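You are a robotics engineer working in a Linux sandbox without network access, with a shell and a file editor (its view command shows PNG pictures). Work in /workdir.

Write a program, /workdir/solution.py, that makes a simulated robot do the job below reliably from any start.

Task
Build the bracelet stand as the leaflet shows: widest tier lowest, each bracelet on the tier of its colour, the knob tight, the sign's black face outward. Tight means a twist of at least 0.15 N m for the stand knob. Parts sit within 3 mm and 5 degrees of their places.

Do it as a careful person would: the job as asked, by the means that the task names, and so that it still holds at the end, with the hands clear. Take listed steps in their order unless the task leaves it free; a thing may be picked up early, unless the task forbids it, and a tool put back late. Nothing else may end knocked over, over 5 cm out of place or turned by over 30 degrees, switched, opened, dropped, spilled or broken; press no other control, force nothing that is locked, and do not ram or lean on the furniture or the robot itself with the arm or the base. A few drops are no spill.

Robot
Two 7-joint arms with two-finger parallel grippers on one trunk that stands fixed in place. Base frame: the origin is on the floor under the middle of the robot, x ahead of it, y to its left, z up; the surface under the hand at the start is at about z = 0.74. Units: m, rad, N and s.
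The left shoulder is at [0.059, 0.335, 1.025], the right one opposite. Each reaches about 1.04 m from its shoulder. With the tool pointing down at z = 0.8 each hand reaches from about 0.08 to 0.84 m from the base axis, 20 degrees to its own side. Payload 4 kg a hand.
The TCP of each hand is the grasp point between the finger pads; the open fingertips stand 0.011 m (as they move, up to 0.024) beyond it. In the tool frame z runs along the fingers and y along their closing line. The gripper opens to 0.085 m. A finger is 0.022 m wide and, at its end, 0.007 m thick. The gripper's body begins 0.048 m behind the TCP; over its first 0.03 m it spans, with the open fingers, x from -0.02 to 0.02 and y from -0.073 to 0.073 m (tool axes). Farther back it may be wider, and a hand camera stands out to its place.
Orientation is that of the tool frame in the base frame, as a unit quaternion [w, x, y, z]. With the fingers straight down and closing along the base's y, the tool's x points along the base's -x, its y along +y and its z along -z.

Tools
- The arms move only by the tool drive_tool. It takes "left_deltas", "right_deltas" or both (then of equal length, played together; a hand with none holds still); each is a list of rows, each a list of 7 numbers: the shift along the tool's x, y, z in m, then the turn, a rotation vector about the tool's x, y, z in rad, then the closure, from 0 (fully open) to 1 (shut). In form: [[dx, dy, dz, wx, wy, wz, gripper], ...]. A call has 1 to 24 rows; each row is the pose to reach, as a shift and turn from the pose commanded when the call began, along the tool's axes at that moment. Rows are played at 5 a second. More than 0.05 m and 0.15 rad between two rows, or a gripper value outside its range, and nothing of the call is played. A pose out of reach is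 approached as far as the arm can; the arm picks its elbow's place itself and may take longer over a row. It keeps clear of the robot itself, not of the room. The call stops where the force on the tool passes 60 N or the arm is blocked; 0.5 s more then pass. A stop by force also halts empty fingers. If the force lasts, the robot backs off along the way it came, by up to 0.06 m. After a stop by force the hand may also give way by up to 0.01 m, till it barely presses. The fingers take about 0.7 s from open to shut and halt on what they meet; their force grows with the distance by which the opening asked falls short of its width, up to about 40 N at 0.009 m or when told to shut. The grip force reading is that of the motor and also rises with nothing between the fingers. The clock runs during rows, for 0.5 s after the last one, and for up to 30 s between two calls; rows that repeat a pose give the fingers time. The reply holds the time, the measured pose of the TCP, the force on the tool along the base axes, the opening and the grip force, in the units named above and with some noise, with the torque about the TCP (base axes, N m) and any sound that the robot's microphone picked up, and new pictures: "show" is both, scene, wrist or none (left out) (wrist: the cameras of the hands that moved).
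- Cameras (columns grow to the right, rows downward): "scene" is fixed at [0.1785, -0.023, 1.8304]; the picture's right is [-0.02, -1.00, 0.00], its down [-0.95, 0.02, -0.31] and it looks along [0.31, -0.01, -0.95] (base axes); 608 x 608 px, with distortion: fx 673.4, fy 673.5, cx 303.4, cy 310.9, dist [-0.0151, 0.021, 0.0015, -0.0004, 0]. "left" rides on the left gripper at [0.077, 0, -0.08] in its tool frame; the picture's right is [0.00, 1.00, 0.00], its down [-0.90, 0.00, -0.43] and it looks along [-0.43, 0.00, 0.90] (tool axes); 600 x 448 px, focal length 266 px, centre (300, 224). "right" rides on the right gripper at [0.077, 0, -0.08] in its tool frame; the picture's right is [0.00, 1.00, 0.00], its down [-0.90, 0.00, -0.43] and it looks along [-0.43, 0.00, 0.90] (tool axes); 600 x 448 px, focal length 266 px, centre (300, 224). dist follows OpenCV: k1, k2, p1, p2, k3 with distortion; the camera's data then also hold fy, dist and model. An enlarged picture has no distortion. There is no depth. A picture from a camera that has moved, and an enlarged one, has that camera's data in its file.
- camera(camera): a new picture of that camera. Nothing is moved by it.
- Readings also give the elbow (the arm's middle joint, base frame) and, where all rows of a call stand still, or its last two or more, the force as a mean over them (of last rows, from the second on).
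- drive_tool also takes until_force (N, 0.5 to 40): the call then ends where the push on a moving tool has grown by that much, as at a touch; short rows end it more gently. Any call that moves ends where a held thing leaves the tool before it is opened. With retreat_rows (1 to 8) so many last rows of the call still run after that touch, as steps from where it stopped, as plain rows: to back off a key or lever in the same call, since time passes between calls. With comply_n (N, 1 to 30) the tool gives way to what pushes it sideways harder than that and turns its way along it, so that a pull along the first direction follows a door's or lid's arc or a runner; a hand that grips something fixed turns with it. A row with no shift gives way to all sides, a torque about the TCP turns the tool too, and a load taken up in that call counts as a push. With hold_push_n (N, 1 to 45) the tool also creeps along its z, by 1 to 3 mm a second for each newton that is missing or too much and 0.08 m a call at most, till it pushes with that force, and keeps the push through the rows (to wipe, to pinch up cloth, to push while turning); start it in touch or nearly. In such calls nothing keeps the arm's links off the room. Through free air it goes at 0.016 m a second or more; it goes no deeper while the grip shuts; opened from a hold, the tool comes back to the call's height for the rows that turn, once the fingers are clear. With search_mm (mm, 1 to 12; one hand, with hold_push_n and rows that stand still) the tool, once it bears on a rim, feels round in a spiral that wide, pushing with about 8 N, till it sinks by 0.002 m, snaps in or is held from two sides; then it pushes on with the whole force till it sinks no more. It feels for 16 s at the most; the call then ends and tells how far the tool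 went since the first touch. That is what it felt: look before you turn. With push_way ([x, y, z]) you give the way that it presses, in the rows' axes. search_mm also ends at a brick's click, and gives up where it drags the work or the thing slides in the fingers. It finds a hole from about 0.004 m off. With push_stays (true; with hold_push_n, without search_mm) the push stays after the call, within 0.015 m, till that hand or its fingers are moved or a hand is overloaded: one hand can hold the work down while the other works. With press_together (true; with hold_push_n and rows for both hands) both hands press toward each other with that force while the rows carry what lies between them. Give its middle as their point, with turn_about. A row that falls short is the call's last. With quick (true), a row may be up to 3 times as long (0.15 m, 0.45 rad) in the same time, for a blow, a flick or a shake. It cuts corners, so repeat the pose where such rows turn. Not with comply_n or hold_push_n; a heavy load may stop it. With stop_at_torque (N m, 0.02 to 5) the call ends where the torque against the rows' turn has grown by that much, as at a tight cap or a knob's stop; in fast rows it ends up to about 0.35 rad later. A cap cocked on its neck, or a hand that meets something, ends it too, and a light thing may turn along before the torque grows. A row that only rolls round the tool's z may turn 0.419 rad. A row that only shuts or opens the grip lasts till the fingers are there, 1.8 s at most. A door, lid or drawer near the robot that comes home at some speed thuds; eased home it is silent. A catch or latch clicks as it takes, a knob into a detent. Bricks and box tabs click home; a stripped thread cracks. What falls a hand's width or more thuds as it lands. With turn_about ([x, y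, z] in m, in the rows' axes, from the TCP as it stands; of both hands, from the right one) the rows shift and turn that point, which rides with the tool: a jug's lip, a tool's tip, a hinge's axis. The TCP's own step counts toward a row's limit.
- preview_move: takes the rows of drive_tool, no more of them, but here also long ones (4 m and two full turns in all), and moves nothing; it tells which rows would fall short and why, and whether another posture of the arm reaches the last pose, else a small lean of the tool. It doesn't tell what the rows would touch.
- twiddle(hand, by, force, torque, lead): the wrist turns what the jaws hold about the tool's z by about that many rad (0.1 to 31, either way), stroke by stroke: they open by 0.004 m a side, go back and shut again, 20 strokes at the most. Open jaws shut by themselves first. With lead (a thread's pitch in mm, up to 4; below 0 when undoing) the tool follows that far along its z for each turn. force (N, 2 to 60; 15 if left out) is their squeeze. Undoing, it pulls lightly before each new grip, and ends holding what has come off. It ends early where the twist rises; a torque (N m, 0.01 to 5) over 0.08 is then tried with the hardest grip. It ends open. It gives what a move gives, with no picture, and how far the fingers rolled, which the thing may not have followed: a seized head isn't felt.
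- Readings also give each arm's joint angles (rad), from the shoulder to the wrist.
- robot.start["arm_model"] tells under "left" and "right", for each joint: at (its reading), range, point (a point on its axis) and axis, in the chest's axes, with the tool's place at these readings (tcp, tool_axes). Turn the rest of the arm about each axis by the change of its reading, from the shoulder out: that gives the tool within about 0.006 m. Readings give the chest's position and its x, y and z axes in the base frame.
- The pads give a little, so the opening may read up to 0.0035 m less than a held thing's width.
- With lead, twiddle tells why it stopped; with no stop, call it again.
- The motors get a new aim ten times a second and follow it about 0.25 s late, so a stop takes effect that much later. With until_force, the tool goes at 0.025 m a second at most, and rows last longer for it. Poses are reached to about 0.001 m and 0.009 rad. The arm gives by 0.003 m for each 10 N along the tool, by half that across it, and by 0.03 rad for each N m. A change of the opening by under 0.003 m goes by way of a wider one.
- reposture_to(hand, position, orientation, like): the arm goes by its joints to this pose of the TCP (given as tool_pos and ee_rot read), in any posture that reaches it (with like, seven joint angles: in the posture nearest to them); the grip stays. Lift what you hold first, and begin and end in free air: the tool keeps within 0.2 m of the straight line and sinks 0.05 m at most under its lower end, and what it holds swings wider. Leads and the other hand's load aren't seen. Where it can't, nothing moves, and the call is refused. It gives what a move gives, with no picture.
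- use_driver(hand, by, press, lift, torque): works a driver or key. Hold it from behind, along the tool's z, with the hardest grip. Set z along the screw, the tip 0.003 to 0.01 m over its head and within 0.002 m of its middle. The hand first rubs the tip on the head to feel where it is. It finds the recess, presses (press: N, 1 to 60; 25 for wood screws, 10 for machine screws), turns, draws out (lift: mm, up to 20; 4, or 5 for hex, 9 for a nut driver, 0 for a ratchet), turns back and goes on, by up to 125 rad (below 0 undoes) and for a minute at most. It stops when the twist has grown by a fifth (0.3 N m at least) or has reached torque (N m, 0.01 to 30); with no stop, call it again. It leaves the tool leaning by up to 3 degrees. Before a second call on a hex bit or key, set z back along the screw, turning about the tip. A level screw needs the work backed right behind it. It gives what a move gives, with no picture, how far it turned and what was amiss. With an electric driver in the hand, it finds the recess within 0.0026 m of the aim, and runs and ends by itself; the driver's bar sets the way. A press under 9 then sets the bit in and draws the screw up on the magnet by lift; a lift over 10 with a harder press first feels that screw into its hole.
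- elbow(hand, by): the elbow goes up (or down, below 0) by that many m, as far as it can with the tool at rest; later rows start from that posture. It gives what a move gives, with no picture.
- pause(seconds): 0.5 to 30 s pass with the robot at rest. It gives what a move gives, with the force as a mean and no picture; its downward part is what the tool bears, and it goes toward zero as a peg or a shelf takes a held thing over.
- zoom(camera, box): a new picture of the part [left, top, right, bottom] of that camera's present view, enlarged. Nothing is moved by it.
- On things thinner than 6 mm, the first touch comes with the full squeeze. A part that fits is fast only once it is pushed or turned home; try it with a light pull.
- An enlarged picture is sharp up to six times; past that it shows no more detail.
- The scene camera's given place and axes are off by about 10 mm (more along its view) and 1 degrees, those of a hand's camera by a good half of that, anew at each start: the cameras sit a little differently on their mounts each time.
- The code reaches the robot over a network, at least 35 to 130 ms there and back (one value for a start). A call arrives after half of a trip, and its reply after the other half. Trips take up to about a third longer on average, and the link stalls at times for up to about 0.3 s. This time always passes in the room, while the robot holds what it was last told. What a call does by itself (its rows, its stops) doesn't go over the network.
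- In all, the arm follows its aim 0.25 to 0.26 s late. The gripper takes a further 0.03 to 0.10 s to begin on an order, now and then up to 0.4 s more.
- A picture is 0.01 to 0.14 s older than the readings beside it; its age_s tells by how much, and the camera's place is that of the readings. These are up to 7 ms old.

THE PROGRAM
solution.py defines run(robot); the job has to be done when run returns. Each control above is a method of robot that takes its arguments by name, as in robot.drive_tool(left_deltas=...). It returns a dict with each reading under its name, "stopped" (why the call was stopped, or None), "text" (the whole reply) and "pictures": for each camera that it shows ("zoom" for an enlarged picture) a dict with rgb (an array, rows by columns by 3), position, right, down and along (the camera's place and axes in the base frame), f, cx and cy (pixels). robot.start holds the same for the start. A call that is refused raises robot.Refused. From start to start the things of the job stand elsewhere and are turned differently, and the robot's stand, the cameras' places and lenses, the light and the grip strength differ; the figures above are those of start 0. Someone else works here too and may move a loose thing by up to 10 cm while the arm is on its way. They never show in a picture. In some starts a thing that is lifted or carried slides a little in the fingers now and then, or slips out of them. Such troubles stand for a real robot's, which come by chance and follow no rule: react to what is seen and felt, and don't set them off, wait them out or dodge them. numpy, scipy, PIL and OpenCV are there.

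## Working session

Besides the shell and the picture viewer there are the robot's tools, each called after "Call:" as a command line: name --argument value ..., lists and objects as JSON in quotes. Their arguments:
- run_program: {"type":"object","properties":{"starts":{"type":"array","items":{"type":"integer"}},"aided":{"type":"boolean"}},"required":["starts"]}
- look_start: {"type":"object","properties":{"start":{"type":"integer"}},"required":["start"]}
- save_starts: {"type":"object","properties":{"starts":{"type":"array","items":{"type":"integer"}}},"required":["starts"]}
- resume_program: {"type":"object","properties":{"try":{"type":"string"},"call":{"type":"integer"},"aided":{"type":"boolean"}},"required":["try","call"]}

Start 0 reads:
clock: 0.0
left_tool_pos: [0.5069, 0.1956, 0.9947]
left_ee_rot: [0.0, 0.0, 1.0, 0.0]
left_force: [1.1, 0.8, -0.9]
left_ft_torque: [-0.04, 0.0, 0.02]
left_grip_width: 0.0849
left_gripper_force: 0.1
left_joint angles: [-0.23, 0.559, -0.857, 1.473, 0.429, 1.306, 2.477]
left_elbow: [0.2708, 0.3907, 1.3814]
right_tool_pos: [0.4704, -0.2724, 1.0644]
right_ee_rot: [0.001, 0.0, 1.0, 0.0]
right_force: [0.0, 0.0, 0.6]
right_ft_torque: [-0.03, -0.03, 0.01]
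right_grip_width: 0.0854
right_gripper_force: 0.1
right_joint angles: [-0.663, 0.581, -1.372, 1.478, 0.569, 1.539, 2.45]
right_elbow: [0.2298, -0.4771, 1.3805]
chest position: [-0.0001, 0.0001, 1.0247]
chest axes: [[1.0, 0.0004, 0.0], [-0.0004, 1.0, 0.0], [0.0, 0.0, 1.0]]
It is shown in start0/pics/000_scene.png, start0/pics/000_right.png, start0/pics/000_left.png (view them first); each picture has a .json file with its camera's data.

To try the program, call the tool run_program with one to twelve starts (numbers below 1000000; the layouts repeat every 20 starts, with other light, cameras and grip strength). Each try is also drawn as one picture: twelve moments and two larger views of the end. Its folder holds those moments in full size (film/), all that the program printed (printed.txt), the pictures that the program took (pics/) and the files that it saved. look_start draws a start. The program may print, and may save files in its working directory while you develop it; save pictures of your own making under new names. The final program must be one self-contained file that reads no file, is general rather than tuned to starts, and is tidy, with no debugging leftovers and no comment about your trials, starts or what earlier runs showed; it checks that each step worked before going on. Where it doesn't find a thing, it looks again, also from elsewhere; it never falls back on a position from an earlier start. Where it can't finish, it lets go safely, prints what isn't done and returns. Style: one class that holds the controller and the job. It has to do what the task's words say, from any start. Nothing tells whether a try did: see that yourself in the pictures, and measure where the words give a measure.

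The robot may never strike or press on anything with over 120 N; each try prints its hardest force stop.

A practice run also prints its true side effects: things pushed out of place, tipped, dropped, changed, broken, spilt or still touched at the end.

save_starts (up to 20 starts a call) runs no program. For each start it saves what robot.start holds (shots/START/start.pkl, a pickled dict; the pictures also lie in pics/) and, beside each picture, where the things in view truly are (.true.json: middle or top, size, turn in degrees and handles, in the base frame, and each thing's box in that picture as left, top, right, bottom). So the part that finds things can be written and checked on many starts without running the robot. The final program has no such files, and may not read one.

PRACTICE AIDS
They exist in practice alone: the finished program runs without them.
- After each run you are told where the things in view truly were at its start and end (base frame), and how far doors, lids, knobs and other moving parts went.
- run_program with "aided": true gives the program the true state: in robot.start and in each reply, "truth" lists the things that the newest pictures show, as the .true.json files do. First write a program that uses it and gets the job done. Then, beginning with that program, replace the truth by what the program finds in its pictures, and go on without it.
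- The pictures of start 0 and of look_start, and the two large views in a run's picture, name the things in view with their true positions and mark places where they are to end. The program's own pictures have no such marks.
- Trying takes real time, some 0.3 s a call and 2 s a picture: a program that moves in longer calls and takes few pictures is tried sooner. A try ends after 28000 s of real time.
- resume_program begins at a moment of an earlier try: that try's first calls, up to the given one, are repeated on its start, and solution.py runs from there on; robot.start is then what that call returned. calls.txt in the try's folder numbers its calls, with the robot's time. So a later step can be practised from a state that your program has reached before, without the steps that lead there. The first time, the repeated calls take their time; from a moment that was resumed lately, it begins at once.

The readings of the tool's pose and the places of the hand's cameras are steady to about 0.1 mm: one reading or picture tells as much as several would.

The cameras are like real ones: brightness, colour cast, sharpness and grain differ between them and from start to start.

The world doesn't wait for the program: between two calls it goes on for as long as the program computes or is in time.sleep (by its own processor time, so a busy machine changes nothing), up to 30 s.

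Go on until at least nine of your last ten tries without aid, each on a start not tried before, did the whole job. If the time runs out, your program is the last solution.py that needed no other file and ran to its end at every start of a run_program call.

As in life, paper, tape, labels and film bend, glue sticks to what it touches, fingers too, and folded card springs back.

```bash
cd /workdir; ls -laR . | head -50; cat start0/pics/*.json; nproc; free -g; python3 -c "import cv2, scipy, numpy; print(cv2.__version__, scipy.__version__, numpy.__version__)"
```

```text
.:
total 16
drwxr-xr-x  4 agent agent 4096 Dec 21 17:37 .
drwxr-xr-x 22 root  root  4096 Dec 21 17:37 ..
drwxr-xr-x  2 agent agent 4096 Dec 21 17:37 pics
drwxr-xr-x  3 agent agent 4096 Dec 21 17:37 start0

./pics:
total 8
drwxr-xr-x 2 agent agent 4096 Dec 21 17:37 .
drwxr-xr-x 4 agent agent 4096 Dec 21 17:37 ..

./start0:
total 12
drwxr-xr-x 3 agent agent 4096 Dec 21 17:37 .
drwxr-xr-x 4 agent agent 4096 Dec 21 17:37 ..
drwxr-xr-x 2 agent agent 4096 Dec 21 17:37 pics

./start0/pics:
total 1280
drwxr-xr-x 2 agent agent   4096 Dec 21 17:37 .
drwxr-xr-x 3 agent agent   4096 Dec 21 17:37 ..
-rw-r--r-- 1 agent agent    197 Jan  1  1970 000_left.json
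-rw-r--r-- 1 agent agent 368661 Jan  1  1970 000_left.png
-rw-r--r-- 1 agent agent    198 Jan  1  1970 000_right.json
-rw-r--r-- 1 agent agent 428391 Jan  1  1970 000_right.png
-rw-r--r-- 1 agent agent    277 Jan  1  1970 000_scene.json
-rw-r--r-- 1 agent agent 486554 Jan  1  1970 000_scene.png
{"position": [0.4304, 0.1948, 1.0747], "right": [-0.0011, 1.0, -0.0014], "down": [0.9025, 0.0015, 0.4308], "along": [0.4308, -0.0008, -0.9025], "f": 266.3, "cx": 300.0, "cy": 224.0, "age_s": 0.033}{"position": [0.3924, -0.2721, 1.1443], "right": [-0.0002, 1.0, -0.0014], "down": [0.9019, 0.0007, 0.4321], "along": [0.4321, -0.0012, -0.9019], "f": 266.3, "cx": 300.0, "cy": 224.0, "age_s": 0.049}{"position": [0.1785, -0.023, 1.8304], "right": [-0.0173, -0.9999, 0.0], "down": [-0.9507, 0.0164, -0.3096], "along": [0.3095, -0.0053, -0.9509], "f": 673.4, "cx": 303.4, "cy": 310.9, "fy": 673.5, "dist": [-0.0151, 0.021, 0.0015, -0.0004, 0], "model": "radial", "age_s": 0.083}2
               total        used        free      shared  buff/cache   available
Mem:               3           0           3           0           0           3
Swap:              0           0           0
4.12.0 1.16.1 2.3.5
```

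View /workdir/start0/pics/000_scene.png

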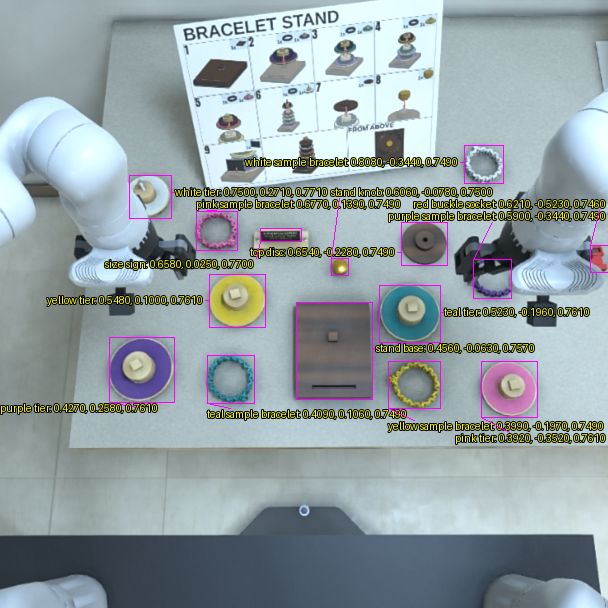

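View /workdir/start0/pics/000_right.png

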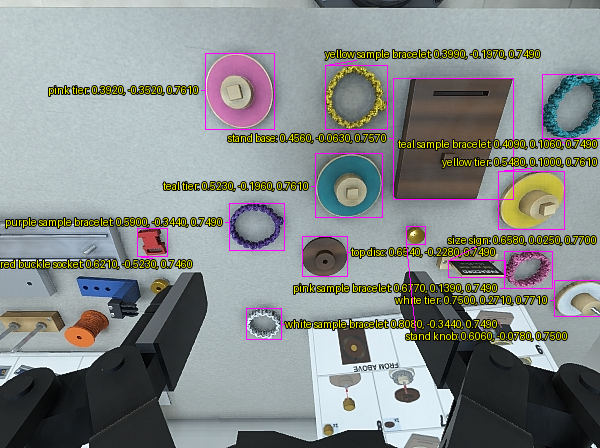

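View /workdir/start0/pics/000_left.png

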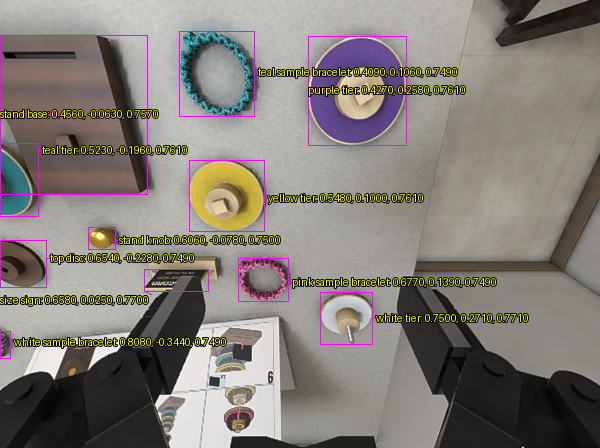

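Call:
save_starts --starts '[0,1,2,3,4,5,6,7,8,9,10,11,12,13,14,15,16,17,18,19]'

```text
shots/0: start.pkl, pics/000_scene.true.json, pics/000_right.true.json, pics/000_left.true.json
shots/1: start.pkl, pics/000_scene.true.json, pics/000_right.true.json, pics/000_left.true.json
shots/2: start.pkl, pics/000_scene.true.json, pics/000_right.true.json, pics/000_left.true.json
shots/3: start.pkl, pics/000_scene.true.json, pics/000_right.true.json, pics/000_left.true.json
shots/4: start.pkl, pics/000_scene.true.json, pics/000_right.true.json, pics/000_left.true.json
shots/5: start.pkl, pics/000_scene.true.json, pics/000_right.true.json, pics/000_left.true.json
shots/6: start.pkl, pics/000_scene.true.json, pics/000_right.true.json, pics/000_left.true.json
shots/7: start.pkl, pics/000_scene.true.json, pics/000_right.true.json, pics/000_left.true.json
shots/8: start.pkl, pics/000_scene.true.json, pics/000_right.true.json, pics/000_left.true.json
shots/9: start.pkl, pics/000_scene.true.json, pics/000_right.true.json, pics/000_left.true.json
shots/10: start.pkl, pics/000_scene.true.json, pics/000_right.true.json, pics/000_left.true.json
shots/11: start.pkl, pics/000_scene.true.json, pics/000_right.true.json, pics/000_left.true.json
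shots/12: start.pkl, pics/000_scene.true.json, pics/000_right.true.json, pics/000_left.true.json
shots/13: start.pkl, pics/000_scene.true.json, pics/000_right.true.json, pics/000_left.true.json
shots/14: start.pkl, pics/000_scene.true.json, pics/000_right.true.json, pics/000_left.true.json
shots/15: start.pkl, pics/000_scene.true.json, pics/000_right.true.json, pics/000_left.true.json
shots/16: start.pkl, pics/000_scene.true.json, pics/000_right.true.json, pics/000_left.true.json
shots/17: start.pkl, pics/000_scene.true.json, pics/000_right.true.json, pics/000_left.true.json
shots/18: start.pkl, pics/000_scene.true.json, pics/000_right.true.json, pics/000_left.true.json
shots/19: start.pkl, pics/000_scene.true.json, pics/000_right.true.json, pics/000_left.true.json
```

Call:
look_start --start 1

```text
clock: 0.0
left_tool_pos: [0.477, 0.2603, 1.0845]
left_ee_rot: [0.0, -0.001, 1.0, 0.001]
left_force: [0.7, 0.2, 0.5]
left_ft_torque: [-0.03, 0.0, 0.03]
left_grip_width: 0.0852
left_gripper_force: 0.0
left_joint angles: [-0.485, 0.422, -1.004, 1.398, 0.354, 1.511, 2.642]
left_elbow: [0.205, 0.4173, 1.4112]
right_tool_pos: [0.4971, -0.2191, 0.9986]
right_ee_rot: [0.0, 0.0, 1.0, 0.0]
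right_force: [0.8, -0.4, -0.6]
right_ft_torque: [0.01, 0.01, -0.01]
right_grip_width: 0.0853
right_gripper_force: 0.1
right_joint angles: [-0.38, 0.581, -1.035, 1.518, 0.508, 1.332, 2.438]
right_elbow: [0.2676, -0.4221, 1.3783]
chest position: [-0.0, 0.0, 1.0248]
chest axes: [[1.0, 0.0004, 0.0], [-0.0004, 1.0, 0.0], [0.0, 0.0, 1.0]]
pictures: runs/002_start1/pics/000_scene.png, runs/002_start1/pics/000_right.png, runs/002_start1/pics/000_left.png
```

```bash
cd /workdir; ls shots/0 shots/0/pics runs/*; cat shots/0/pics/000_scene.true.json; python3 -c "
import pickle
s=pickle.load(open('shots/0/start.pkl','rb'))
for k,v in s.items():
    if k=='pictures':
        for c,p in v.items(): print(c,{a:(b if a!='rgb' else b.shape) for a,b in p.items()})
    else: print(k,':',v)
"
```

```text
runs/002_start1:
pics

shots/0:
pics
start.pkl

shots/0/pics:
000_left.json
000_left.png
000_left.true.json
000_right.json
000_right.png
000_right.true.json
000_scene.json
000_scene.png
000_scene.true.json
{"time_s": 0.0, "things": [{"name": "stand base", "centre": [0.456, -0.063, 0.757], "size": [0.124, 0.162, 0.034], "yaw": -90.0, "tilt": 0, "foot_top_z": [0.74, 0.774], "box": [296, 302, 372, 399]}, {"name": "purple tier", "centre": [0.427, 0.258, 0.761], "size": [0.107, 0.107, 0.043], "yaw": -149.0, "tilt": 0, "foot_top_z": [0.74, 0.783], "box": [109, 337, 174, 402]}, {"name": "purple sample bracelet", "centre": [0.59, -0.344, 0.749], "size": [0.093, 0.084, 0.022], "yaw": 104.0, "tilt": 0, "foot_top_z": [0.738, 0.76], "box": [473, 259, 511, 298]}, {"name": "teal tier", "centre": [0.523, -0.196, 0.761], "size": [0.101, 0.101, 0.043], "yaw": -87.0, "tilt": 0, "foot_top_z": [0.74, 0.783], "box": [379, 285, 440, 342]}, {"name": "teal sample bracelet", "centre": [0.409, 0.106, 0.749], "size":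 [0.089, 0.079, 0.022], "yaw": -145.0, "tilt": 0, "foot_top_z": [0.738, 0.76], "box": [207, 355, 254, 403]}, {"name": "yellow tier", "centre": [0.548, 0.1, 0.761], "size": [0.095, 0.095, 0.043], "yaw": -74.0, "tilt": 0, "foot_top_z": [0.74, 0.783], "box": [209, 274, 265, 327]}, {"name": "yellow sample bracelet", "centre": [0.399, -0.197, 0.749], "size": [0.087, 0.081, 0.021], "yaw": 77.0, "tilt": 0, "foot_top_z": [0.738, 0.76], "box": [388, 361, 440, 408]}, {"name": "pink tier", "centre": [0.392, -0.352, 0.761], "size": [0.089, 0.089, 0.043], "yaw": -80.0, "tilt": 0, "foot_top_z": [0.74, 0.783], "box": [481, 361, 537, 417]}, {"name": "pink sample bracelet", "centre": [0.677, 0.139, 0.749], "size": [0.083, 0.077, 0.021], "yaw": -132.0, "tilt": 0, "foot_top_z": [0.738, 0.76], "box": [196, 211, 237, 250]}, {"name": "white tier", "centre": [0.75, 0.271, 0.771], "size": [0.083, 0.083, 0.062], "yaw": 135.0, "tilt": 0, "foot_top_z": [0.74, 0.802], "box": [129, 175, 171, 218]}, {"name": "white sample bracelet", "centre": [0.808, -0.344, 0.749], "size": [0.079, 0.072, 0.022], "yaw": 17.0, "tilt": 0, "foot_top_z": [0.738, 0.76], "box": [464, 145, 503, 183]}, {"name": "top disc", "centre": [0.654, -0.228, 0.749], "size": [0.08, 0.078, 0.018], "yaw": 97.0, "tilt": 0, "foot_top_z": [0.74, 0.758], "box": [401, 222, 447, 265]}, {"name": "size sign", "centre": [0.658, 0.025, 0.77], "size": [0.07, 0.005, 0.052], "yaw": -90.0, "tilt": 0, "foot_top_z": [0.744, 0.796], "box": [260, 228, 301, 241]}, {"name": "stand knob", "centre": [0.606, -0.078, 0.75], "size": [0.028, 0.028, 0.021], "yaw": 65.0, "tilt": 0, "foot_top_z": [0.74, 0.761], "box": [331, 258, 348, 275]}, {"name": "red buckle socket", "centre": [0.621, -0.523, 0.746], "size": [0.013, 0.034, 0.046], "yaw": -175.0, "tilt": 90, "foot_top_z":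 [0.74, 0.753], "box": [590, 245, 608, 272]}]}stopped : None
text : clock: 0.0
left_tool_pos: [0.5069, 0.1956, 0.9947]
left_ee_rot: [0.0, 0.0, 1.0, 0.0]
left_force: [1.1, 0.8, -0.9]
left_ft_torque: [-0.04, 0.0, 0.02]
left_grip_width: 0.0849
left_gripper_force: 0.1
left_joint angles: [-0.23, 0.559, -0.857, 1.473, 0.429, 1.306, 2.477]
left_elbow: [0.2708, 0.3907, 1.3814]
right_tool_pos: [0.4704, -0.2724, 1.0644]
right_ee_rot: [0.001, 0.0, 1.0, 0.0]
right_force: [0.0, 0.0, 0.6]
right_ft_torque: [-0.03, -0.03, 0.01]
right_grip_width: 0.0854
right_gripper_force: 0.1
right_joint angles: [-0.663, 0.581, -1.372, 1.478, 0.569, 1.539, 2.45]
right_elbow: [0.2298, -0.4771, 1.3805]
chest position: [-0.0001, 0.0001, 1.0247]
chest axes: [[1.0, 0.0004, 0.0], [-0.0004, 1.0, 0.0], [0.0, 0.0, 1.0]]
clock : 0.0
left_tool_pos : [0.5069, 0.1956, 0.9947]
left_ee_rot : [0.0, 0.0, 1.0, 0.0]
left_force : [1.1, 0.8, -0.9]
left_ft_torque : [-0.04, 0.0, 0.02]
left_grip_width : 0.0849
left_gripper_force : 0.1
left_joint angles : [-0.23, 0.559, -0.857, 1.473, 0.429, 1.306, 2.477]
left_elbow : [0.2708, 0.3907, 1.3814]
right_tool_pos : [0.4704, -0.2724, 1.0644]
right_ee_rot : [0.001, 0.0, 1.0, 0.0]
right_force : [0.0, 0.0, 0.6]
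right_ft_torque : [-0.03, -0.03, 0.01]
right_grip_width : 0.0854
right_gripper_force : 0.1
right_joint angles : [-0.663, 0.581, -1.372, 1.478, 0.569, 1.539, 2.45]
right_elbow : [0.2298, -0.4771, 1.3805]
chest position : [-0.0001, 0.0001, 1.0247]
chest axes : [[1.0, 0.0004, 0.0], [-0.0004, 1.0, 0.0], [0.0, 0.0, 1.0]]
scene {'position': array([ 0.1785, -0.023 ,  1.8304]), 'right': array([-0.0173, -0.9999,  0.    ]), 'down': array([-0.9507,  0.0164, -0.3096]), 'along': array([ 0.3095, -0.0053, -0.9509]), 'f': 673.4, 'cx': 303.4, 'cy': 310.9, 'fy': 673.5, 'dist': array([-0.0151,  0.021 ,  0.0015, -0.0004,  0.    ]), 'model': 'radial', 'age_s': 0.083, 'rgb': (608, 608, 3)}
right {'position': array([ 0.3924, -0.2721,  1.1443]), 'right': array([-2.0e-04,  1.0e+00, -1.4e-03]), 'down': array([9.019e-01, 7.000e-04, 4.321e-01]), 'along': array([ 0.4321, -0.0012, -0.9019]), 'f': 266.3, 'cx': 300.0, 'cy': 224.0, 'age_s': 0.049, 'rgb': (448, 600, 3)}
left {'position': array([0.4304, 0.1948, 1.0747]), 'right': array([-0.0011,  1.    , -0.0014]), 'down': array([0.9025, 0.0015, 0.4308]), 'along': array([ 4.308e-01, -8.000e-04, -9.025e-01]), 'f': 266.3, 'cx': 300.0, 'cy': 224.0, 'age_s': 0.033, 'rgb': (448, 600, 3)}
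arm_model : {'left': {'at': [-0.23126, 0.55868, -0.85783, 1.47341, 0.42848, 1.30516, 2.47732], 'range': [[-3.05433, 3.05433], [-2.19911, 2.19911], [-3.05433, 3.05433], [0.03491, 2.53073], [-3.05433, 3.05433], [-2.04204, 2.04204], [-3.05433, 3.05433]], 'point': [[0.06, 0.33, -0.1284], [0.0588, 0.3352, 0.0], [0.1658, 0.367, 0.1784], [0.2714, 0.3875, 0.3594], [0.4268, 0.2586, 0.3072], [0.5072, 0.1955, 0.2794], [0.5071, 0.1954, 0.1119]], 'axis': [[0.0, 0.0, -1.0], [-0.2291, 0.9734, 0.0], [0.5159, 0.1214, 0.848], [0.4744, 0.7837, -0.4009], [0.7601, -0.5944, -0.2626], [0.6161, 0.7877, 0.0001], [0.0, 0.0001, -1.0]], 'slides': [False, False, False, False, False, False, False], 'tcp': [0.507, 0.1954, -0.0301], 'tool_axes': [[-1.0, -0.0005, 0.0], [-0.0005, 1.0, 0.0001], [0.0, 0.0001, -1.0]]}, 'right': {'at': [-0.66357, 0.58085, -1.37235, 1.47794, 0.5688, 1.53973, 2.45097], 'range': [[-3.05433, 3.05433], [-2.19911, 2.19911], [-3.05433, 3.05433], [0.03491, 2.53073], [-3.05433, 3.05433], [-2.04204, 2.04204], [-3.05433, 3.05433]], 'point': [[0.06, -0.33, -0.1284], [0.0567, -0.3342, 0.0], [0.1437, -0.4104, 0.1759], [0.2313, -0.4773, 0.3552], [0.3886, -0.3404, 0.3523], [0.4701, -0.2728, 0.3491], [0.4702, -0.2726, 0.1817]], 'axis': [[0.0, 0.0, 1.0], [0.616, 0.7878, 0.0], [-0.4323, 0.338, -0.836], [-0.5243, 0.6601, 0.538], [-0.7706, -0.6366, 0.0302], [-0.6369, 0.7709, -0.0004], [-0.001, -0.0003, 1.0]], 'slides': [False, False, False, False, False, False, False], 'tcp': [0.4703, -0.2726, 0.0396], 'tool_axes': [[-1.0, 0.0, -0.001], [0.0, 1.0, 0.0003], [0.001, 0.0003, -1.0]]}}
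```

View /workdir/runs/002_start1/pics/000_scene.png

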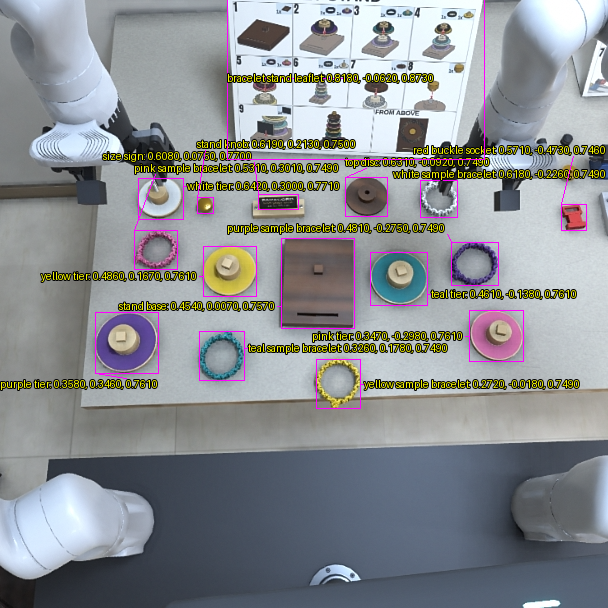

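```bash
cd /workdir; cat > solution.py <<'E'
import numpy as np, cv2, pickle
def run(robot):
    n=0
    def z(cam,box):
        r=robot.zoom(camera=cam,box=box)
        p=r['pictures']['zoom']
        print(box,{a:(b if a!='rgb' else b.shape) for a,b in p.items()}, r.get('clock'))
        return r
    r=z('scene',[170,0,450,190])
    print(r['text']); print(r.keys())
    for b in ([180,30,280,130],[240,20,340,120],[300,10,400,110],[350,10,450,110],[185,85,285,185],[250,80,350,180],[340,60,440,160],[340,100,440,200],[200,110,300,210],[270,110,370,210]):
        z('scene',b)
    for b in ([285,295,385,405],[100,325,190,415],[195,345,275,425],[110,160,190,240],[245,200,355,290],[390,205,460,275]):
        z('scene',b)
E
python3 - <<'E'
import json,numpy as np
from PIL import Image
ims=[Image.open(f'shots/{i}/pics/000_scene.png') for i in range(20)]
for k in range(0,20,6):
    W=Image.new('RGB',(608*3,608*2))
    for j,im in enumerate(ims[k:k+6]): W.paste(im,((j%3)*608,(j//3)*608))
    W.save(f'/tmp/m{k}.png')
for i in range(20):
    T={}
    for c in ('scene','left','right'):
        for t in json.load(open(f'shots/{i}/pics/000_{c}.true.json'))['things']: T[t['name']]=t
    print(i)
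    for n,t in T.items(): print('   ',n,t['centre'],t['size'],t['yaw'],t['tilt'],t['foot_top_z'], {k:v for k,v in t.items() if k not in('name','centre','size','yaw','tilt','foot_top_z','box')}) if i in (1,2,3,7) else None
E
```

```text
0
1
    stand base [0.454, 0.007, 0.757] [0.124, 0.162, 0.034] -93.0 0 [0.74, 0.774] {}
    purple tier [0.358, 0.346, 0.761] [0.107, 0.107, 0.043] 90.0 0 [0.74, 0.783] {}
    purple sample bracelet [0.481, -0.275, 0.749] [0.093, 0.084, 0.022] 123.0 0 [0.738, 0.76] {}
    teal tier [0.461, -0.138, 0.761] [0.101, 0.101, 0.043] -77.0 0 [0.74, 0.783] {}
    teal sample bracelet [0.326, 0.178, 0.749] [0.089, 0.079, 0.022] -16.0 0 [0.738, 0.76] {}
    yellow tier [0.486, 0.167, 0.761] [0.095, 0.095, 0.043] 154.0 0 [0.74, 0.783] {}
    yellow sample bracelet [0.272, -0.018, 0.749] [0.087, 0.081, 0.021] 170.0 0 [0.738, 0.76] {}
    pink tier [0.347, -0.298, 0.761] [0.089, 0.089, 0.043] -104.0 0 [0.74, 0.783] {}
    pink sample bracelet [0.531, 0.301, 0.749] [0.083, 0.077, 0.021] 115.0 0 [0.738, 0.76] {}
    white tier [0.642, 0.3, 0.771] [0.083, 0.083, 0.062] -92.0 0 [0.74, 0.802] {}
    white sample bracelet [0.618, -0.226, 0.749] [0.079, 0.072, 0.022] 18.0 0 [0.738, 0.76] {}
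    top disc [0.631, -0.092, 0.749] [0.08, 0.078, 0.018] -122.0 0 [0.74, 0.758] {}
    size sign [0.608, 0.075, 0.77] [0.07, 0.005, 0.052] -90.0 0 [0.744, 0.796] {}
    stand knob [0.619, 0.213, 0.75] [0.028, 0.028, 0.021] -159.0 0 [0.74, 0.761] {}
    red buckle socket [0.571, -0.473, 0.746] [0.013, 0.034, 0.046] -175.0 90 [0.74, 0.753] {}
    bracelet stand leaflet [0.818, -0.062, 0.873] [0.42, 0.193, 0.265] -95.0 0 [0.74, 1.005] {}
2
    stand base [0.435, 0.057, 0.757] [0.124, 0.162, 0.034] -96.0 0 [0.74, 0.774] {}
    purple tier [0.287, 0.358, 0.761] [0.107, 0.107, 0.043] -107.0 0 [0.74, 0.783] {}
    purple sample bracelet [0.396, -0.227, 0.749] [0.093, 0.084, 0.022] 118.0 0 [0.738, 0.76] {}
    teal tier [0.454, -0.082, 0.761] [0.101, 0.101, 0.043] -86.0 0 [0.74, 0.783] {}
    teal sample bracelet [0.304, 0.208, 0.749] [0.089, 0.079, 0.022] 126.0 0 [0.738, 0.76] {}
    yellow tier [0.443, 0.246, 0.761] [0.095, 0.095, 0.043] 1.0 0 [0.74, 0.783] {}
    yellow sample bracelet [0.255, -0.043, 0.749] [0.087, 0.081, 0.021] 16.0 0 [0.738, 0.76] {}
    pink tier [0.225, -0.196, 0.761] [0.089, 0.089, 0.043] -158.0 0 [0.74, 0.783] {}
    pink sample bracelet [0.454, 0.375, 0.749] [0.083, 0.077, 0.021] 151.0 0 [0.738, 0.76] {}
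    white tier [0.556, 0.256, 0.771] [0.083, 0.083, 0.062] 174.0 0 [0.74, 0.802] {}
    white sample bracelet [0.52, -0.251, 0.749] [0.079, 0.072, 0.022] -158.0 0 [0.738, 0.76] {}
    top disc [0.583, -0.054, 0.749] [0.08, 0.078, 0.018] 100.0 0 [0.74, 0.758] {}
    size sign [0.558, 0.125, 0.77] [0.07, 0.005, 0.052] -90.0 0 [0.744, 0.796] {}
    stand knob [0.272, 0.044, 0.75] [0.028, 0.028, 0.021] 35.0 0 [0.74, 0.761] {}
    bracelet stand leaflet [0.789, 0.11, 0.873] [0.42, 0.193, 0.265] -80.0 0 [0.74, 1.005] {}
    red buckle socket [0.521, -0.423, 0.746] [0.013, 0.034, 0.046] -175.0 90 [0.74, 0.753] {}
3
    stand base [0.53, -0.089, 0.757] [0.124, 0.162, 0.034] -96.0 0 [0.74, 0.774] {}
    purple tier [0.493, 0.211, 0.761] [0.107, 0.107, 0.043] 40.0 0 [0.74, 0.783] {}
    purple sample bracelet [0.536, -0.401, 0.749] [0.093, 0.084, 0.022] 69.0 0 [0.738, 0.76] {}
    teal tier [0.538, -0.261, 0.761] [0.101, 0.101, 0.043] -84.0 0 [0.74, 0.783] {}
    teal sample bracelet [0.346, -0.044, 0.749] [0.089, 0.079, 0.022] 3.0 0 [0.738, 0.76] {}
    yellow tier [0.516, 0.062, 0.761] [0.095, 0.095, 0.043] 100.0 0 [0.74, 0.783] {}
    yellow sample bracelet [0.392, -0.287, 0.749] [0.087, 0.081, 0.021] -134.0 0 [0.738, 0.76] {}
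    pink tier [0.379, -0.465, 0.761] [0.089, 0.089, 0.043] 86.0 0 [0.74, 0.783] {}
    pink sample bracelet [0.34, 0.102, 0.749] [0.083, 0.077, 0.021] 159.0 0 [0.738, 0.76] {}
    white tier [0.67, 0.153, 0.771] [0.083, 0.083, 0.062] 54.0 0 [0.74, 0.802] {}
    white sample bracelet [0.76, -0.451, 0.749] [0.079, 0.072, 0.022] 10.0 0 [0.738, 0.76] {}
    top disc [0.668, -0.271, 0.749] [0.08, 0.078, 0.018] 92.0 0 [0.74, 0.758] {}
    size sign [0.658, -0.025, 0.77] [0.07, 0.005, 0.052] -90.0 0 [0.744, 0.796] {}
    stand knob [0.379, -0.133, 0.75] [0.028, 0.028, 0.021] -40.0 0 [0.74, 0.761] {}
4
5
6
7
    stand base [0.394, -0.1, 0.757] [0.124, 0.162, 0.034] -90.0 0 [0.74, 0.774] {}
    purple tier [0.352, 0.186, 0.761] [0.107, 0.107, 0.043] 104.0 0 [0.74, 0.783] {}
    purple sample bracelet [0.427, -0.402, 0.749] [0.093, 0.084, 0.022] 72.0 0 [0.738, 0.76] {}
    teal tier [0.458, -0.238, 0.761] [0.101, 0.101, 0.043] -94.0 0 [0.74, 0.783] {}
    teal sample bracelet [0.225, -0.105, 0.749] [0.089, 0.079, 0.022] -13.0 0 [0.738, 0.76] {}
    yellow tier [0.443, 0.038, 0.761] [0.095, 0.095, 0.043] 109.0 0 [0.74, 0.783] {}
    yellow sample bracelet [0.324, -0.235, 0.749] [0.087, 0.081, 0.021] -155.0 0 [0.738, 0.76] {}
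    pink tier [0.277, -0.436, 0.761] [0.089, 0.089, 0.043] 173.0 0 [0.74, 0.783] {}
    pink sample bracelet [0.309, 0.031, 0.749] [0.083, 0.077, 0.021] -7.0 0 [0.738, 0.76] {}
    white tier [0.546, 0.21, 0.771] [0.083, 0.083, 0.062] -125.0 0 [0.74, 0.802] {}
    white sample bracelet [0.61, -0.393, 0.749] [0.079, 0.072, 0.022] -118.0 0 [0.738, 0.76] {}
    top disc [0.597, -0.258, 0.749] [0.08, 0.078, 0.018] 92.0 0 [0.74, 0.758] {}
    size sign [0.558, -0.025, 0.77] [0.07, 0.005, 0.052] -90.0 0 [0.744, 0.796] {}
    stand knob [0.533, -0.13, 0.75] [0.028, 0.028, 0.021] 8.0 0 [0.74, 0.761] {}
    red buckle socket [0.521, -0.573, 0.746] [0.013, 0.034, 0.046] -175.0 90 [0.74, 0.753] {}
    thumb nut [0.613, -0.58, 0.747] [0.03, 0.03, 0.015] -90.0 0 [0.74, 0.755] {}
8
9
10
11
12
13
14
15
16
17
18
19
```

Call:
run_program --starts '[0]' --aided true

```text
start 0: the program ran to its end; ended at 1 s after 17 calls; force stops 0; side effects: none; picture: runs/003_start0/film.png
truly, at the start (base frame, m): stand base middle [0.456, -0.063, 0.757], turned -90.0 degrees; purple tier middle [0.427, 0.258, 0.761], turned -149.0 degrees; purple sample bracelet middle [0.59, -0.344, 0.749], turned 104.0 degrees; teal tier middle [0.523, -0.196, 0.761], turned -87.0 degrees; teal sample bracelet middle [0.409, 0.106, 0.749], turned -145.0 degrees; yellow tier middle [0.548, 0.1, 0.761], turned -74.0 degrees; yellow sample bracelet middle [0.399, -0.197, 0.749], turned 77.0 degrees; pink tier middle [0.392, -0.352, 0.761], turned -80.0 degrees; pink sample bracelet middle [0.677, 0.139, 0.749], turned -132.0 degrees; white tier middle [0.75, 0.271, 0.771], turned 135.0 degrees; white sample bracelet middle [0.808, -0.344, 0.749], turned 17.0 degrees; top disc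 middle [0.654, -0.228, 0.749], turned 97.0 degrees; size sign middle [0.658, 0.025, 0.77], turned -90.0 degrees; stand knob middle [0.606, -0.078, 0.75], turned 65.0 degrees; red buckle socket middle [0.621, -0.523, 0.746], turned -175.0 degrees
truly, at the end (base frame, m): stand base middle [0.456, -0.063, 0.757], turned -90.0 degrees; purple tier middle [0.427, 0.258, 0.761], turned -149.0 degrees; purple sample bracelet middle [0.59, -0.344, 0.749], turned 104.0 degrees; teal tier middle [0.523, -0.196, 0.761], turned -87.0 degrees; teal sample bracelet middle [0.409, 0.106, 0.749], turned -145.0 degrees; yellow tier middle [0.548, 0.1, 0.761], turned -74.0 degrees; yellow sample bracelet middle [0.399, -0.197, 0.749], turned 77.0 degrees; pink tier middle [0.392, -0.352, 0.761], turned -80.0 degrees; pink sample bracelet middle [0.677, 0.139, 0.749], turned -132.0 degrees; white tier middle [0.75, 0.271, 0.771], turned 135.0 degrees; white sample bracelet middle [0.808, -0.344, 0.749], turned 17.0 degrees; top disc middle [0.654, -0.228, 0.749], turned 97.0 degrees; size sign middle [0.658, 0.025, 0.77], turned -90.0 degrees; stand knob middle [0.606, -0.078, 0.75], turned 65.0 degrees; red buckle socket middle [0.621, -0.523, 0.746], turned -175.0 degrees
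ay([-0.0173, -0.9999,  0.    ]), 'down': array([-0.9507,  0.0164, -0.3096]), 'along': array([ 0.3095, -0.0053, -0.9509]), 'f': 4069.0, 'cx': -220.8, 'cy': 1278.8, 'age_s': 0.069, 'rgb': (608, 608, 3)} None
[200, 110, 300, 210] {'position': array([ 0.1785, -0.023 ,  1.8304]), 'right': array([-0.0173, -0.9999,  0.    ]), 'down': array([-0.9507,  0.0164, -0.3096]), 'along': array([ 0.3095, -0.0053, -0.9509]), 'f': 4075.7, 'cx': 627.7, 'cy': 1218.9, 'age_s': 0.072, 'rgb': (608, 608, 3)} None
[270, 110, 370, 210] {'position': array([ 0.1785, -0.023 ,  1.8304]), 'right': array([-0.0173, -0.9999,  0.    ]), 'down': array([-0.9507,  0.0164, -0.3096]), 'along': array([ 0.3095, -0.0053, -0.9509]), 'f': 4075.7, 'cx': 203.0, 'cy': 1218.9, 'age_s': 0.085, 'rgb': (608, 608, 3)} None
[285, 295, 385, 405] {'position': array([ 0.1785, -0.023 ,  1.8304]), 'right': array([-0.0173, -0.9999,  0.    ]), 'down': array([-0.9507,  0.0164, -0.3096]), 'along': array([ 0.3095, -0.0053, -0.9509]), 'f': 3721.0, 'cx': 129.2, 'cy': 87.9, 'age_s': 0.089, 'rgb': (608, 608, 3)} None
[100, 325, 190, 415] {'position': array([ 0.1785, -0.023 ,  1.8304]), 'right': array([-0.0173, -0.9999,  0.    ]), 'down': array([-0.9507,  0.0164, -0.3096]), 'along': array([ 0.3095, -0.0053, -0.9509]), 'f': 4542.2, 'cx': 1372.9, 'cy': -94.2, 'age_s': 0.092, 'rgb': (608, 608, 3)} None
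[195, 345, 275, 425] {'position': array([ 0.1785, -0.023 ,  1.8304]), 'right': array([-0.0173, -0.9999,  0.    ]), 'down': array([-0.9507,  0.0164, -0.3096]), 'along': array([ 0.3095, -0.0053, -0.9509]), 'f': 5118.7, 'cx': 823.7, 'cy': -259.2, 'age_s': 0.095, 'rgb': (608, 608, 3)} None
[110, 160, 190, 240] {'position': array([ 0.1785, -0.023 ,  1.8304]), 'right': array([-0.0173, -0.9999,  0.    ]), 'down': array([-0.9507,  0.0164, -0.3096]), 'along': array([ 0.3095, -0.0053, -0.9509]), 'f': 5097.7, 'cx': 1466.8, 'cy': 1145.3, 'age_s': 0.052, 'rgb': (608, 608, 3)} None
[245, 200, 355, 290] {'position': array([ 0.1785, -0.023 ,  1.8304]), 'right': array([-0.0173, -0.9999,  0.    ]), 'down': array([-0.9507,  0.0164, -0.3096]), 'along': array([ 0.3095, -0.0053, -0.9509]), 'f': 3718.2, 'cx': 322.6, 'cy': 668.1, 'age_s': 0.055, 'rgb': (608, 608, 3)} None
[390, 205, 460, 275] {'position': array([ 0.1785, -0.023 ,  1.8304]), 'right': array([-0.0173, -0.9999,  0.    ]), 'down': array([-0.9507,  0.0164, -0.3096]), 'along': array([ 0.3095, -0.0053, -0.9509]), 'f': 5828.5, 'cx': -750.3, 'cy': 918.7, 'age_s': 0.068, 'rgb': (608, 608, 3)} None
```

```bash
cd /workdir; ls runs/003_start0 runs/003_start0/*/; head -c 2500 runs/003_start0/printed.txt; cat runs/003_start0/calls.txt
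```

```text
runs/003_start0:
calls.txt
film
film.png
pics
printed.txt
solution.py

runs/003_start0/film/:
00_0s.png
01_0s.png
02_0s.png
03_0s.png
04_0s.png
05_0s.png
06_1s.png
07_1s.png
08_1s.png
09_1s.png
10_1s.png
11_1s.png

runs/003_start0/pics/:
000_left.json
000_left.png
000_right.json
000_right.png
000_scene.json
000_scene.png
001_zoom.json
001_zoom.png
002_zoom.json
002_zoom.png
003_zoom.json
003_zoom.png
004_zoom.json
004_zoom.png
005_zoom.json
005_zoom.png
006_zoom.json
006_zoom.png
007_zoom.json
007_zoom.png
008_zoom.json
008_zoom.png
009_zoom.json
009_zoom.png
010_zoom.json
010_zoom.png
011_zoom.json
011_zoom.png
012_zoom.json
012_zoom.png
013_zoom.json
013_zoom.png
014_zoom.json
014_zoom.png
015_zoom.json
015_zoom.png
016_zoom.json
016_zoom.png
017_zoom.json
017_zoom.png
[170, 0, 450, 190] {'position': array([ 0.1785, -0.023 ,  1.8304]), 'right': array([-0.0173, -0.9999,  0.    ]), 'down': array([-0.9507,  0.0164, -0.3096]), 'along': array([ 0.3095, -0.0053, -0.9509]), 'f': 1456.7, 'cx': 289.3, 'cy': 678.5, 'age_s': 0.097, 'rgb': (608, 608, 3)} None
2.16 times; it has an f, cx and cy of its own
dict_keys(['stopped', 'text', '2.16 times; it has an f, cx and cy of its own', 'truth', 'pictures'])
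[180, 30, 280, 130] {'position': array([ 0.1785, -0.023 ,  1.8304]), 'right': array([-0.0173, -0.9999,  0.    ]), 'down': array([-0.9507,  0.0164, -0.3096]), 'along': array([ 0.3095, -0.0053, -0.9509]), 'f': 4065.6, 'cx': 748.2, 'cy': 1702.3, 'age_s': 0.053, 'rgb': (608, 608, 3)} None
[240, 20, 340, 120] {'position': array([ 0.1785, -0.023 ,  1.8304]), 'right': array([-0.0173, -0.9999,  0.    ]), 'down': array([-0.9507,  0.0164, -0.3096]), 'along': array([ 0.3095, -0.0053, -0.9509]), 'f': 4065.6, 'cx': 384.6, 'cy': 1763.1, 'age_s': 0.066, 'rgb': (608, 608, 3)} None
[300, 10, 400, 110] {'position': array([ 0.1785, -0.023 ,  1.8304]), 'right': array([-0.0173, -0.9999,  0.    ]), 'down': array([-0.9507,  0.0164, -0.3096]), 'along': array([ 0.3095, -0.0053, -0.9509]), 'f': 4062.3, 'cx': 21.6, 'cy': 1822.9, 'age_s': 0.08, 'rgb': (608, 608, 3)} None
[350, 10, 450, 110] {'position': array([ 0.1785, -0.023 ,  1.8304]), 'right': array([-0.0173, -0.9999,  0.    ]), 'down': array([-0.9507,  0.0164, -0.3096]), 'along': array([ 0.3095, -0.0053, -0.9509]), 'f': 4059.0, 'cx': -280.7, 'cy': 1821.9, 'age_s': 0.083, 'rgb': (608, 608, 3)} None
[185, 85, 285, 185] {'position': array([ 0.1785, -0.023 ,  1.8304]), 'right': array([-0.0173, -0.9999,  0.    ]), 'down': array([-0.9507,  0.0164, -0.3096]), 'along': array([ 0.3095, -0.0053, -0.9509]), 'f': 4072.3, 'cx': 718.5, 'cy': 1370.1, 'age_s': 0.106, 'rgb': (608, 608, 3)} None
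[250, 80, 350, 180] {'position': array([ 0.1785, -0.023 ,  1.8304]), 'right': array([-0.0173, -0.9999,  0.    ]), 'down': array([-0.9507,  0.0164, -0.3096]), 'along': array([ 0.3095, -0.0053, -0.9509]), 'f': 4072.3, 'cx': 324.4, 'cy': 1400.6, 'age_s': 0.053, 'rgb': (608, 608, 3)} None
[340, 60, 440, 160] {'position': array([ 0.1785, -0.023 ,  1.8304]), 'right': array([-0.0173, -0.9999,  0.    ]), 'down': array([-0.9507,  0.0164, -0.3096]), 'along': array([ 0.3095, -0.0053, -0.9509]), 'f': 4062.3, 'cx': -220.2, 'cy': 1519.7, 'age_s': 0.056, 'rgb': (608, 608, 3)} None
[340, 100, 440, 200] {'position': array([ 0.1785, -0.023 ,  1.8304]1 0.1 s zoom
2 0.2 s zoom
3 0.2 s zoom
4 0.3 s zoom
5 0.4 s zoom
6 0.5 s zoom
7 0.6 s zoom
8 0.6 s zoom
9 0.7 s zoom
10 0.8 s zoom
11 0.9 s zoom
12 0.9 s zoom
13 1.0 s zoom
14 1.1 s zoom
15 1.2 s zoom
16 1.2 s zoom
17 1.3 s zoom
```

View /workdir/runs/003_start0/film.png

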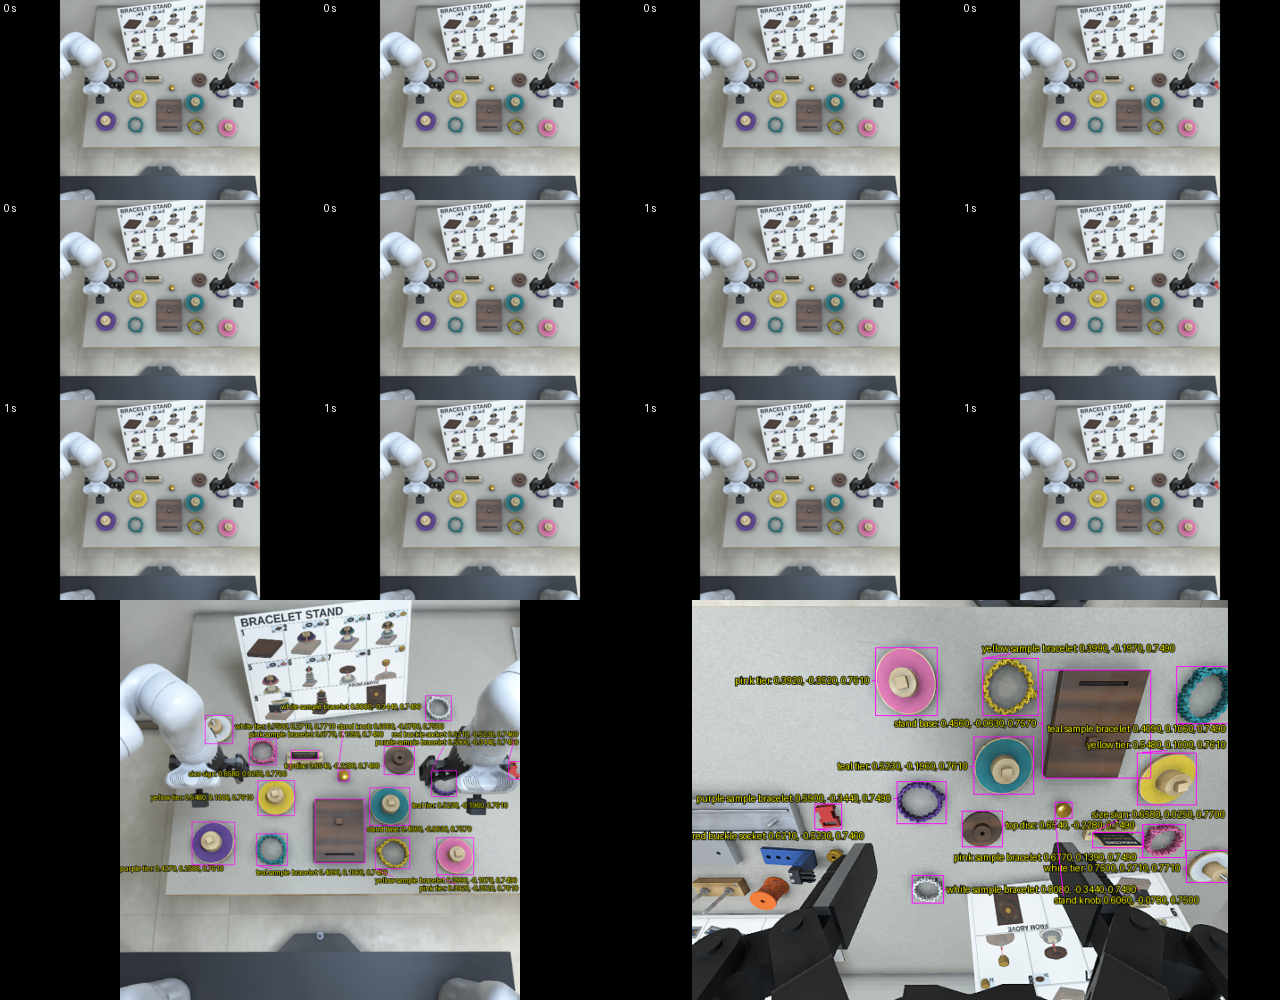

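View /tmp/m0.png

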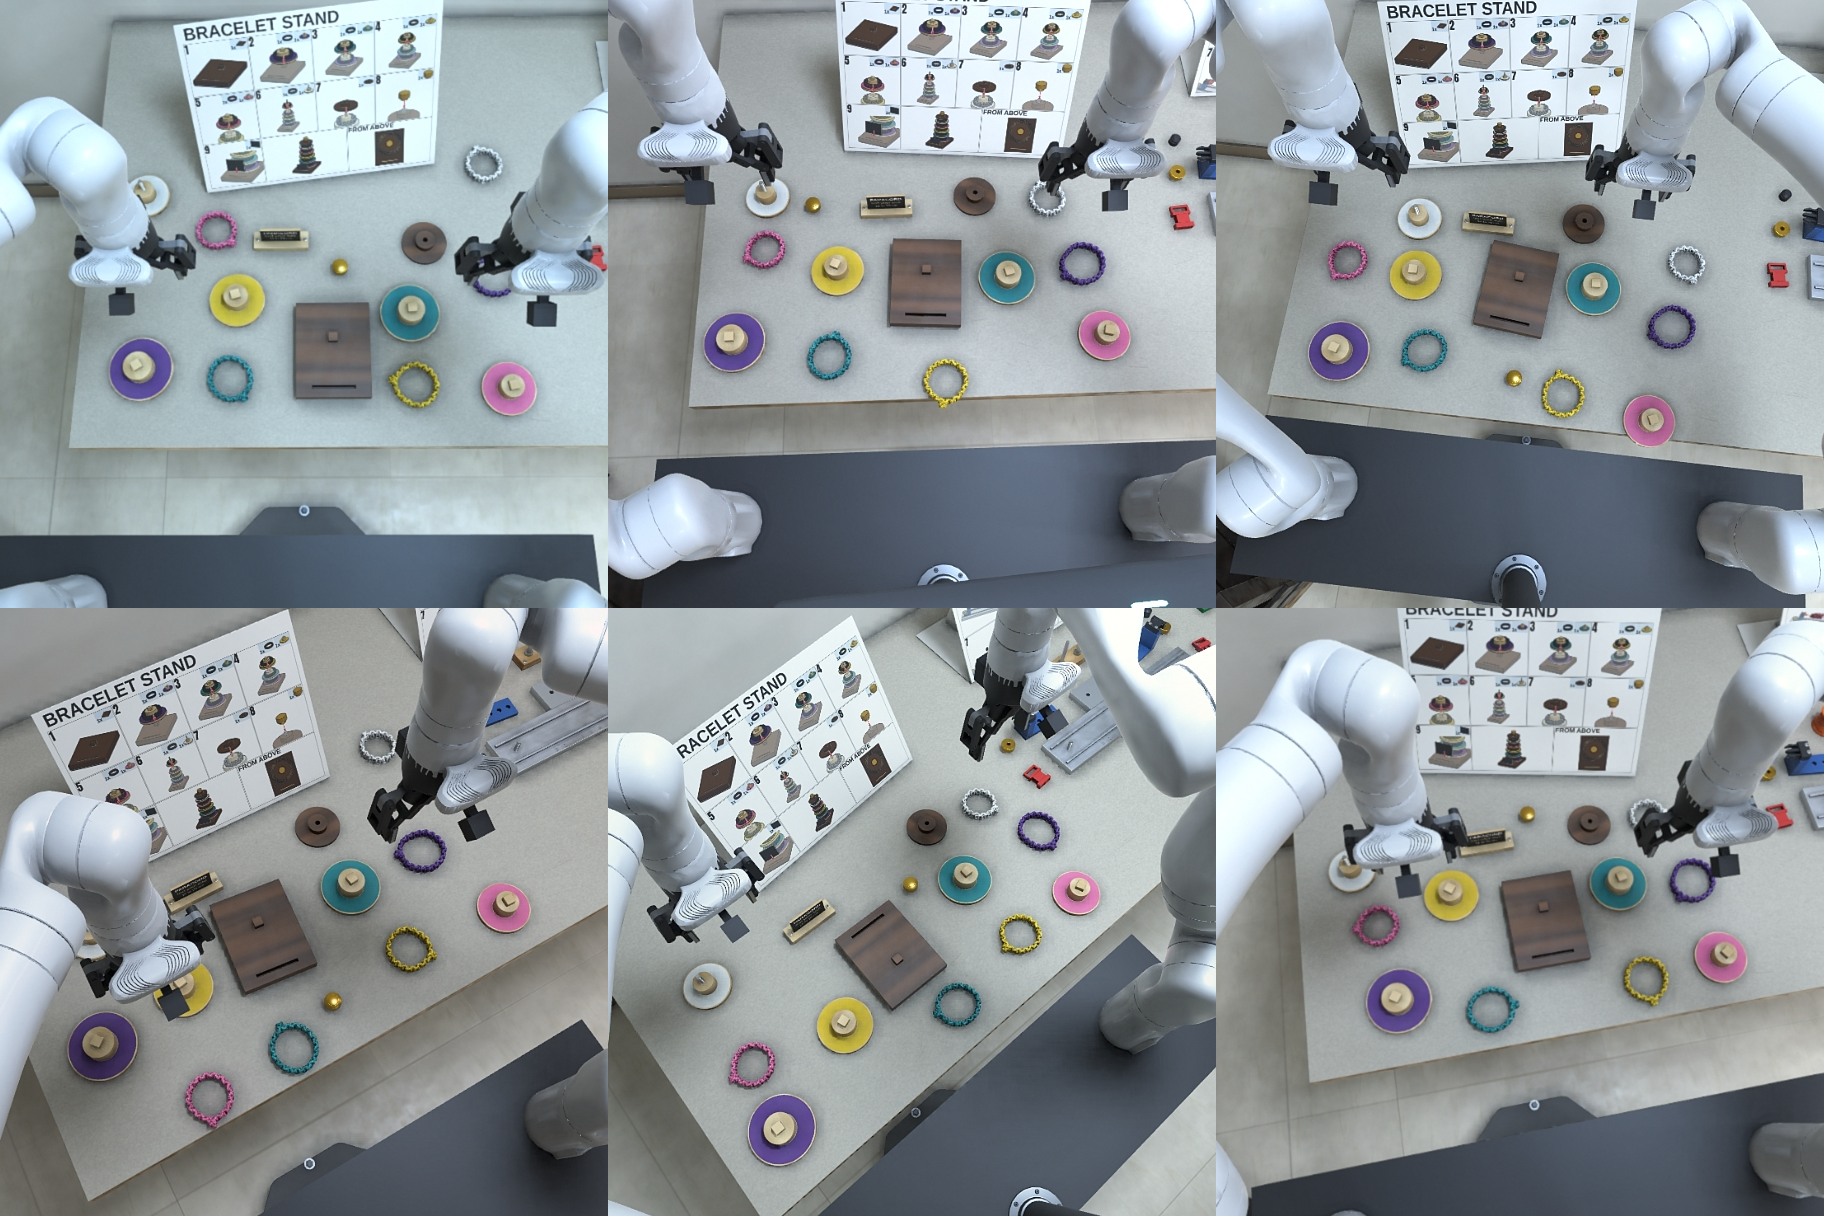

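```bash
cd /workdir; mkdir -p tools; cat > tools/mont.py <<'E'
import sys
from PIL import Image, ImageDraw
out=sys.argv[1]; cols=int(sys.argv[2]); sc=float(sys.argv[3]); fs=sys.argv[4:]
ims=[Image.open(f).convert('RGB') for f in fs]
ims=[im.resize((int(im.width*sc),int(im.height*sc)),Image.LANCZOS) for im in ims]
w=max(i.width for i in ims);h=max(i.height for i in ims)
W=Image.new('RGB',(w*min(cols,len(ims)),h*((len(ims)+cols-1)//cols)))
for j,im in enumerate(ims):
    W.paste(im,((j%cols)*w,(j//cols)*h)); ImageDraw.Draw(W).text(((j%cols)*w+3,(j//cols)*h+3),fs[j][-24:],fill=(255,0,0))
W.save(out)
E
P=runs/003_start0/pics; python3 tools/mont.py /tmp/a.png 3 0.9 $P/00{2,3,4,5,6,7,8,9}_zoom.png $P/010_zoom.png;  python3 tools/mont.py /tmp/b.png 3 0.9 $P/01{2,3,4,5,6,7}_zoom.png
```

```text
(no output)
```

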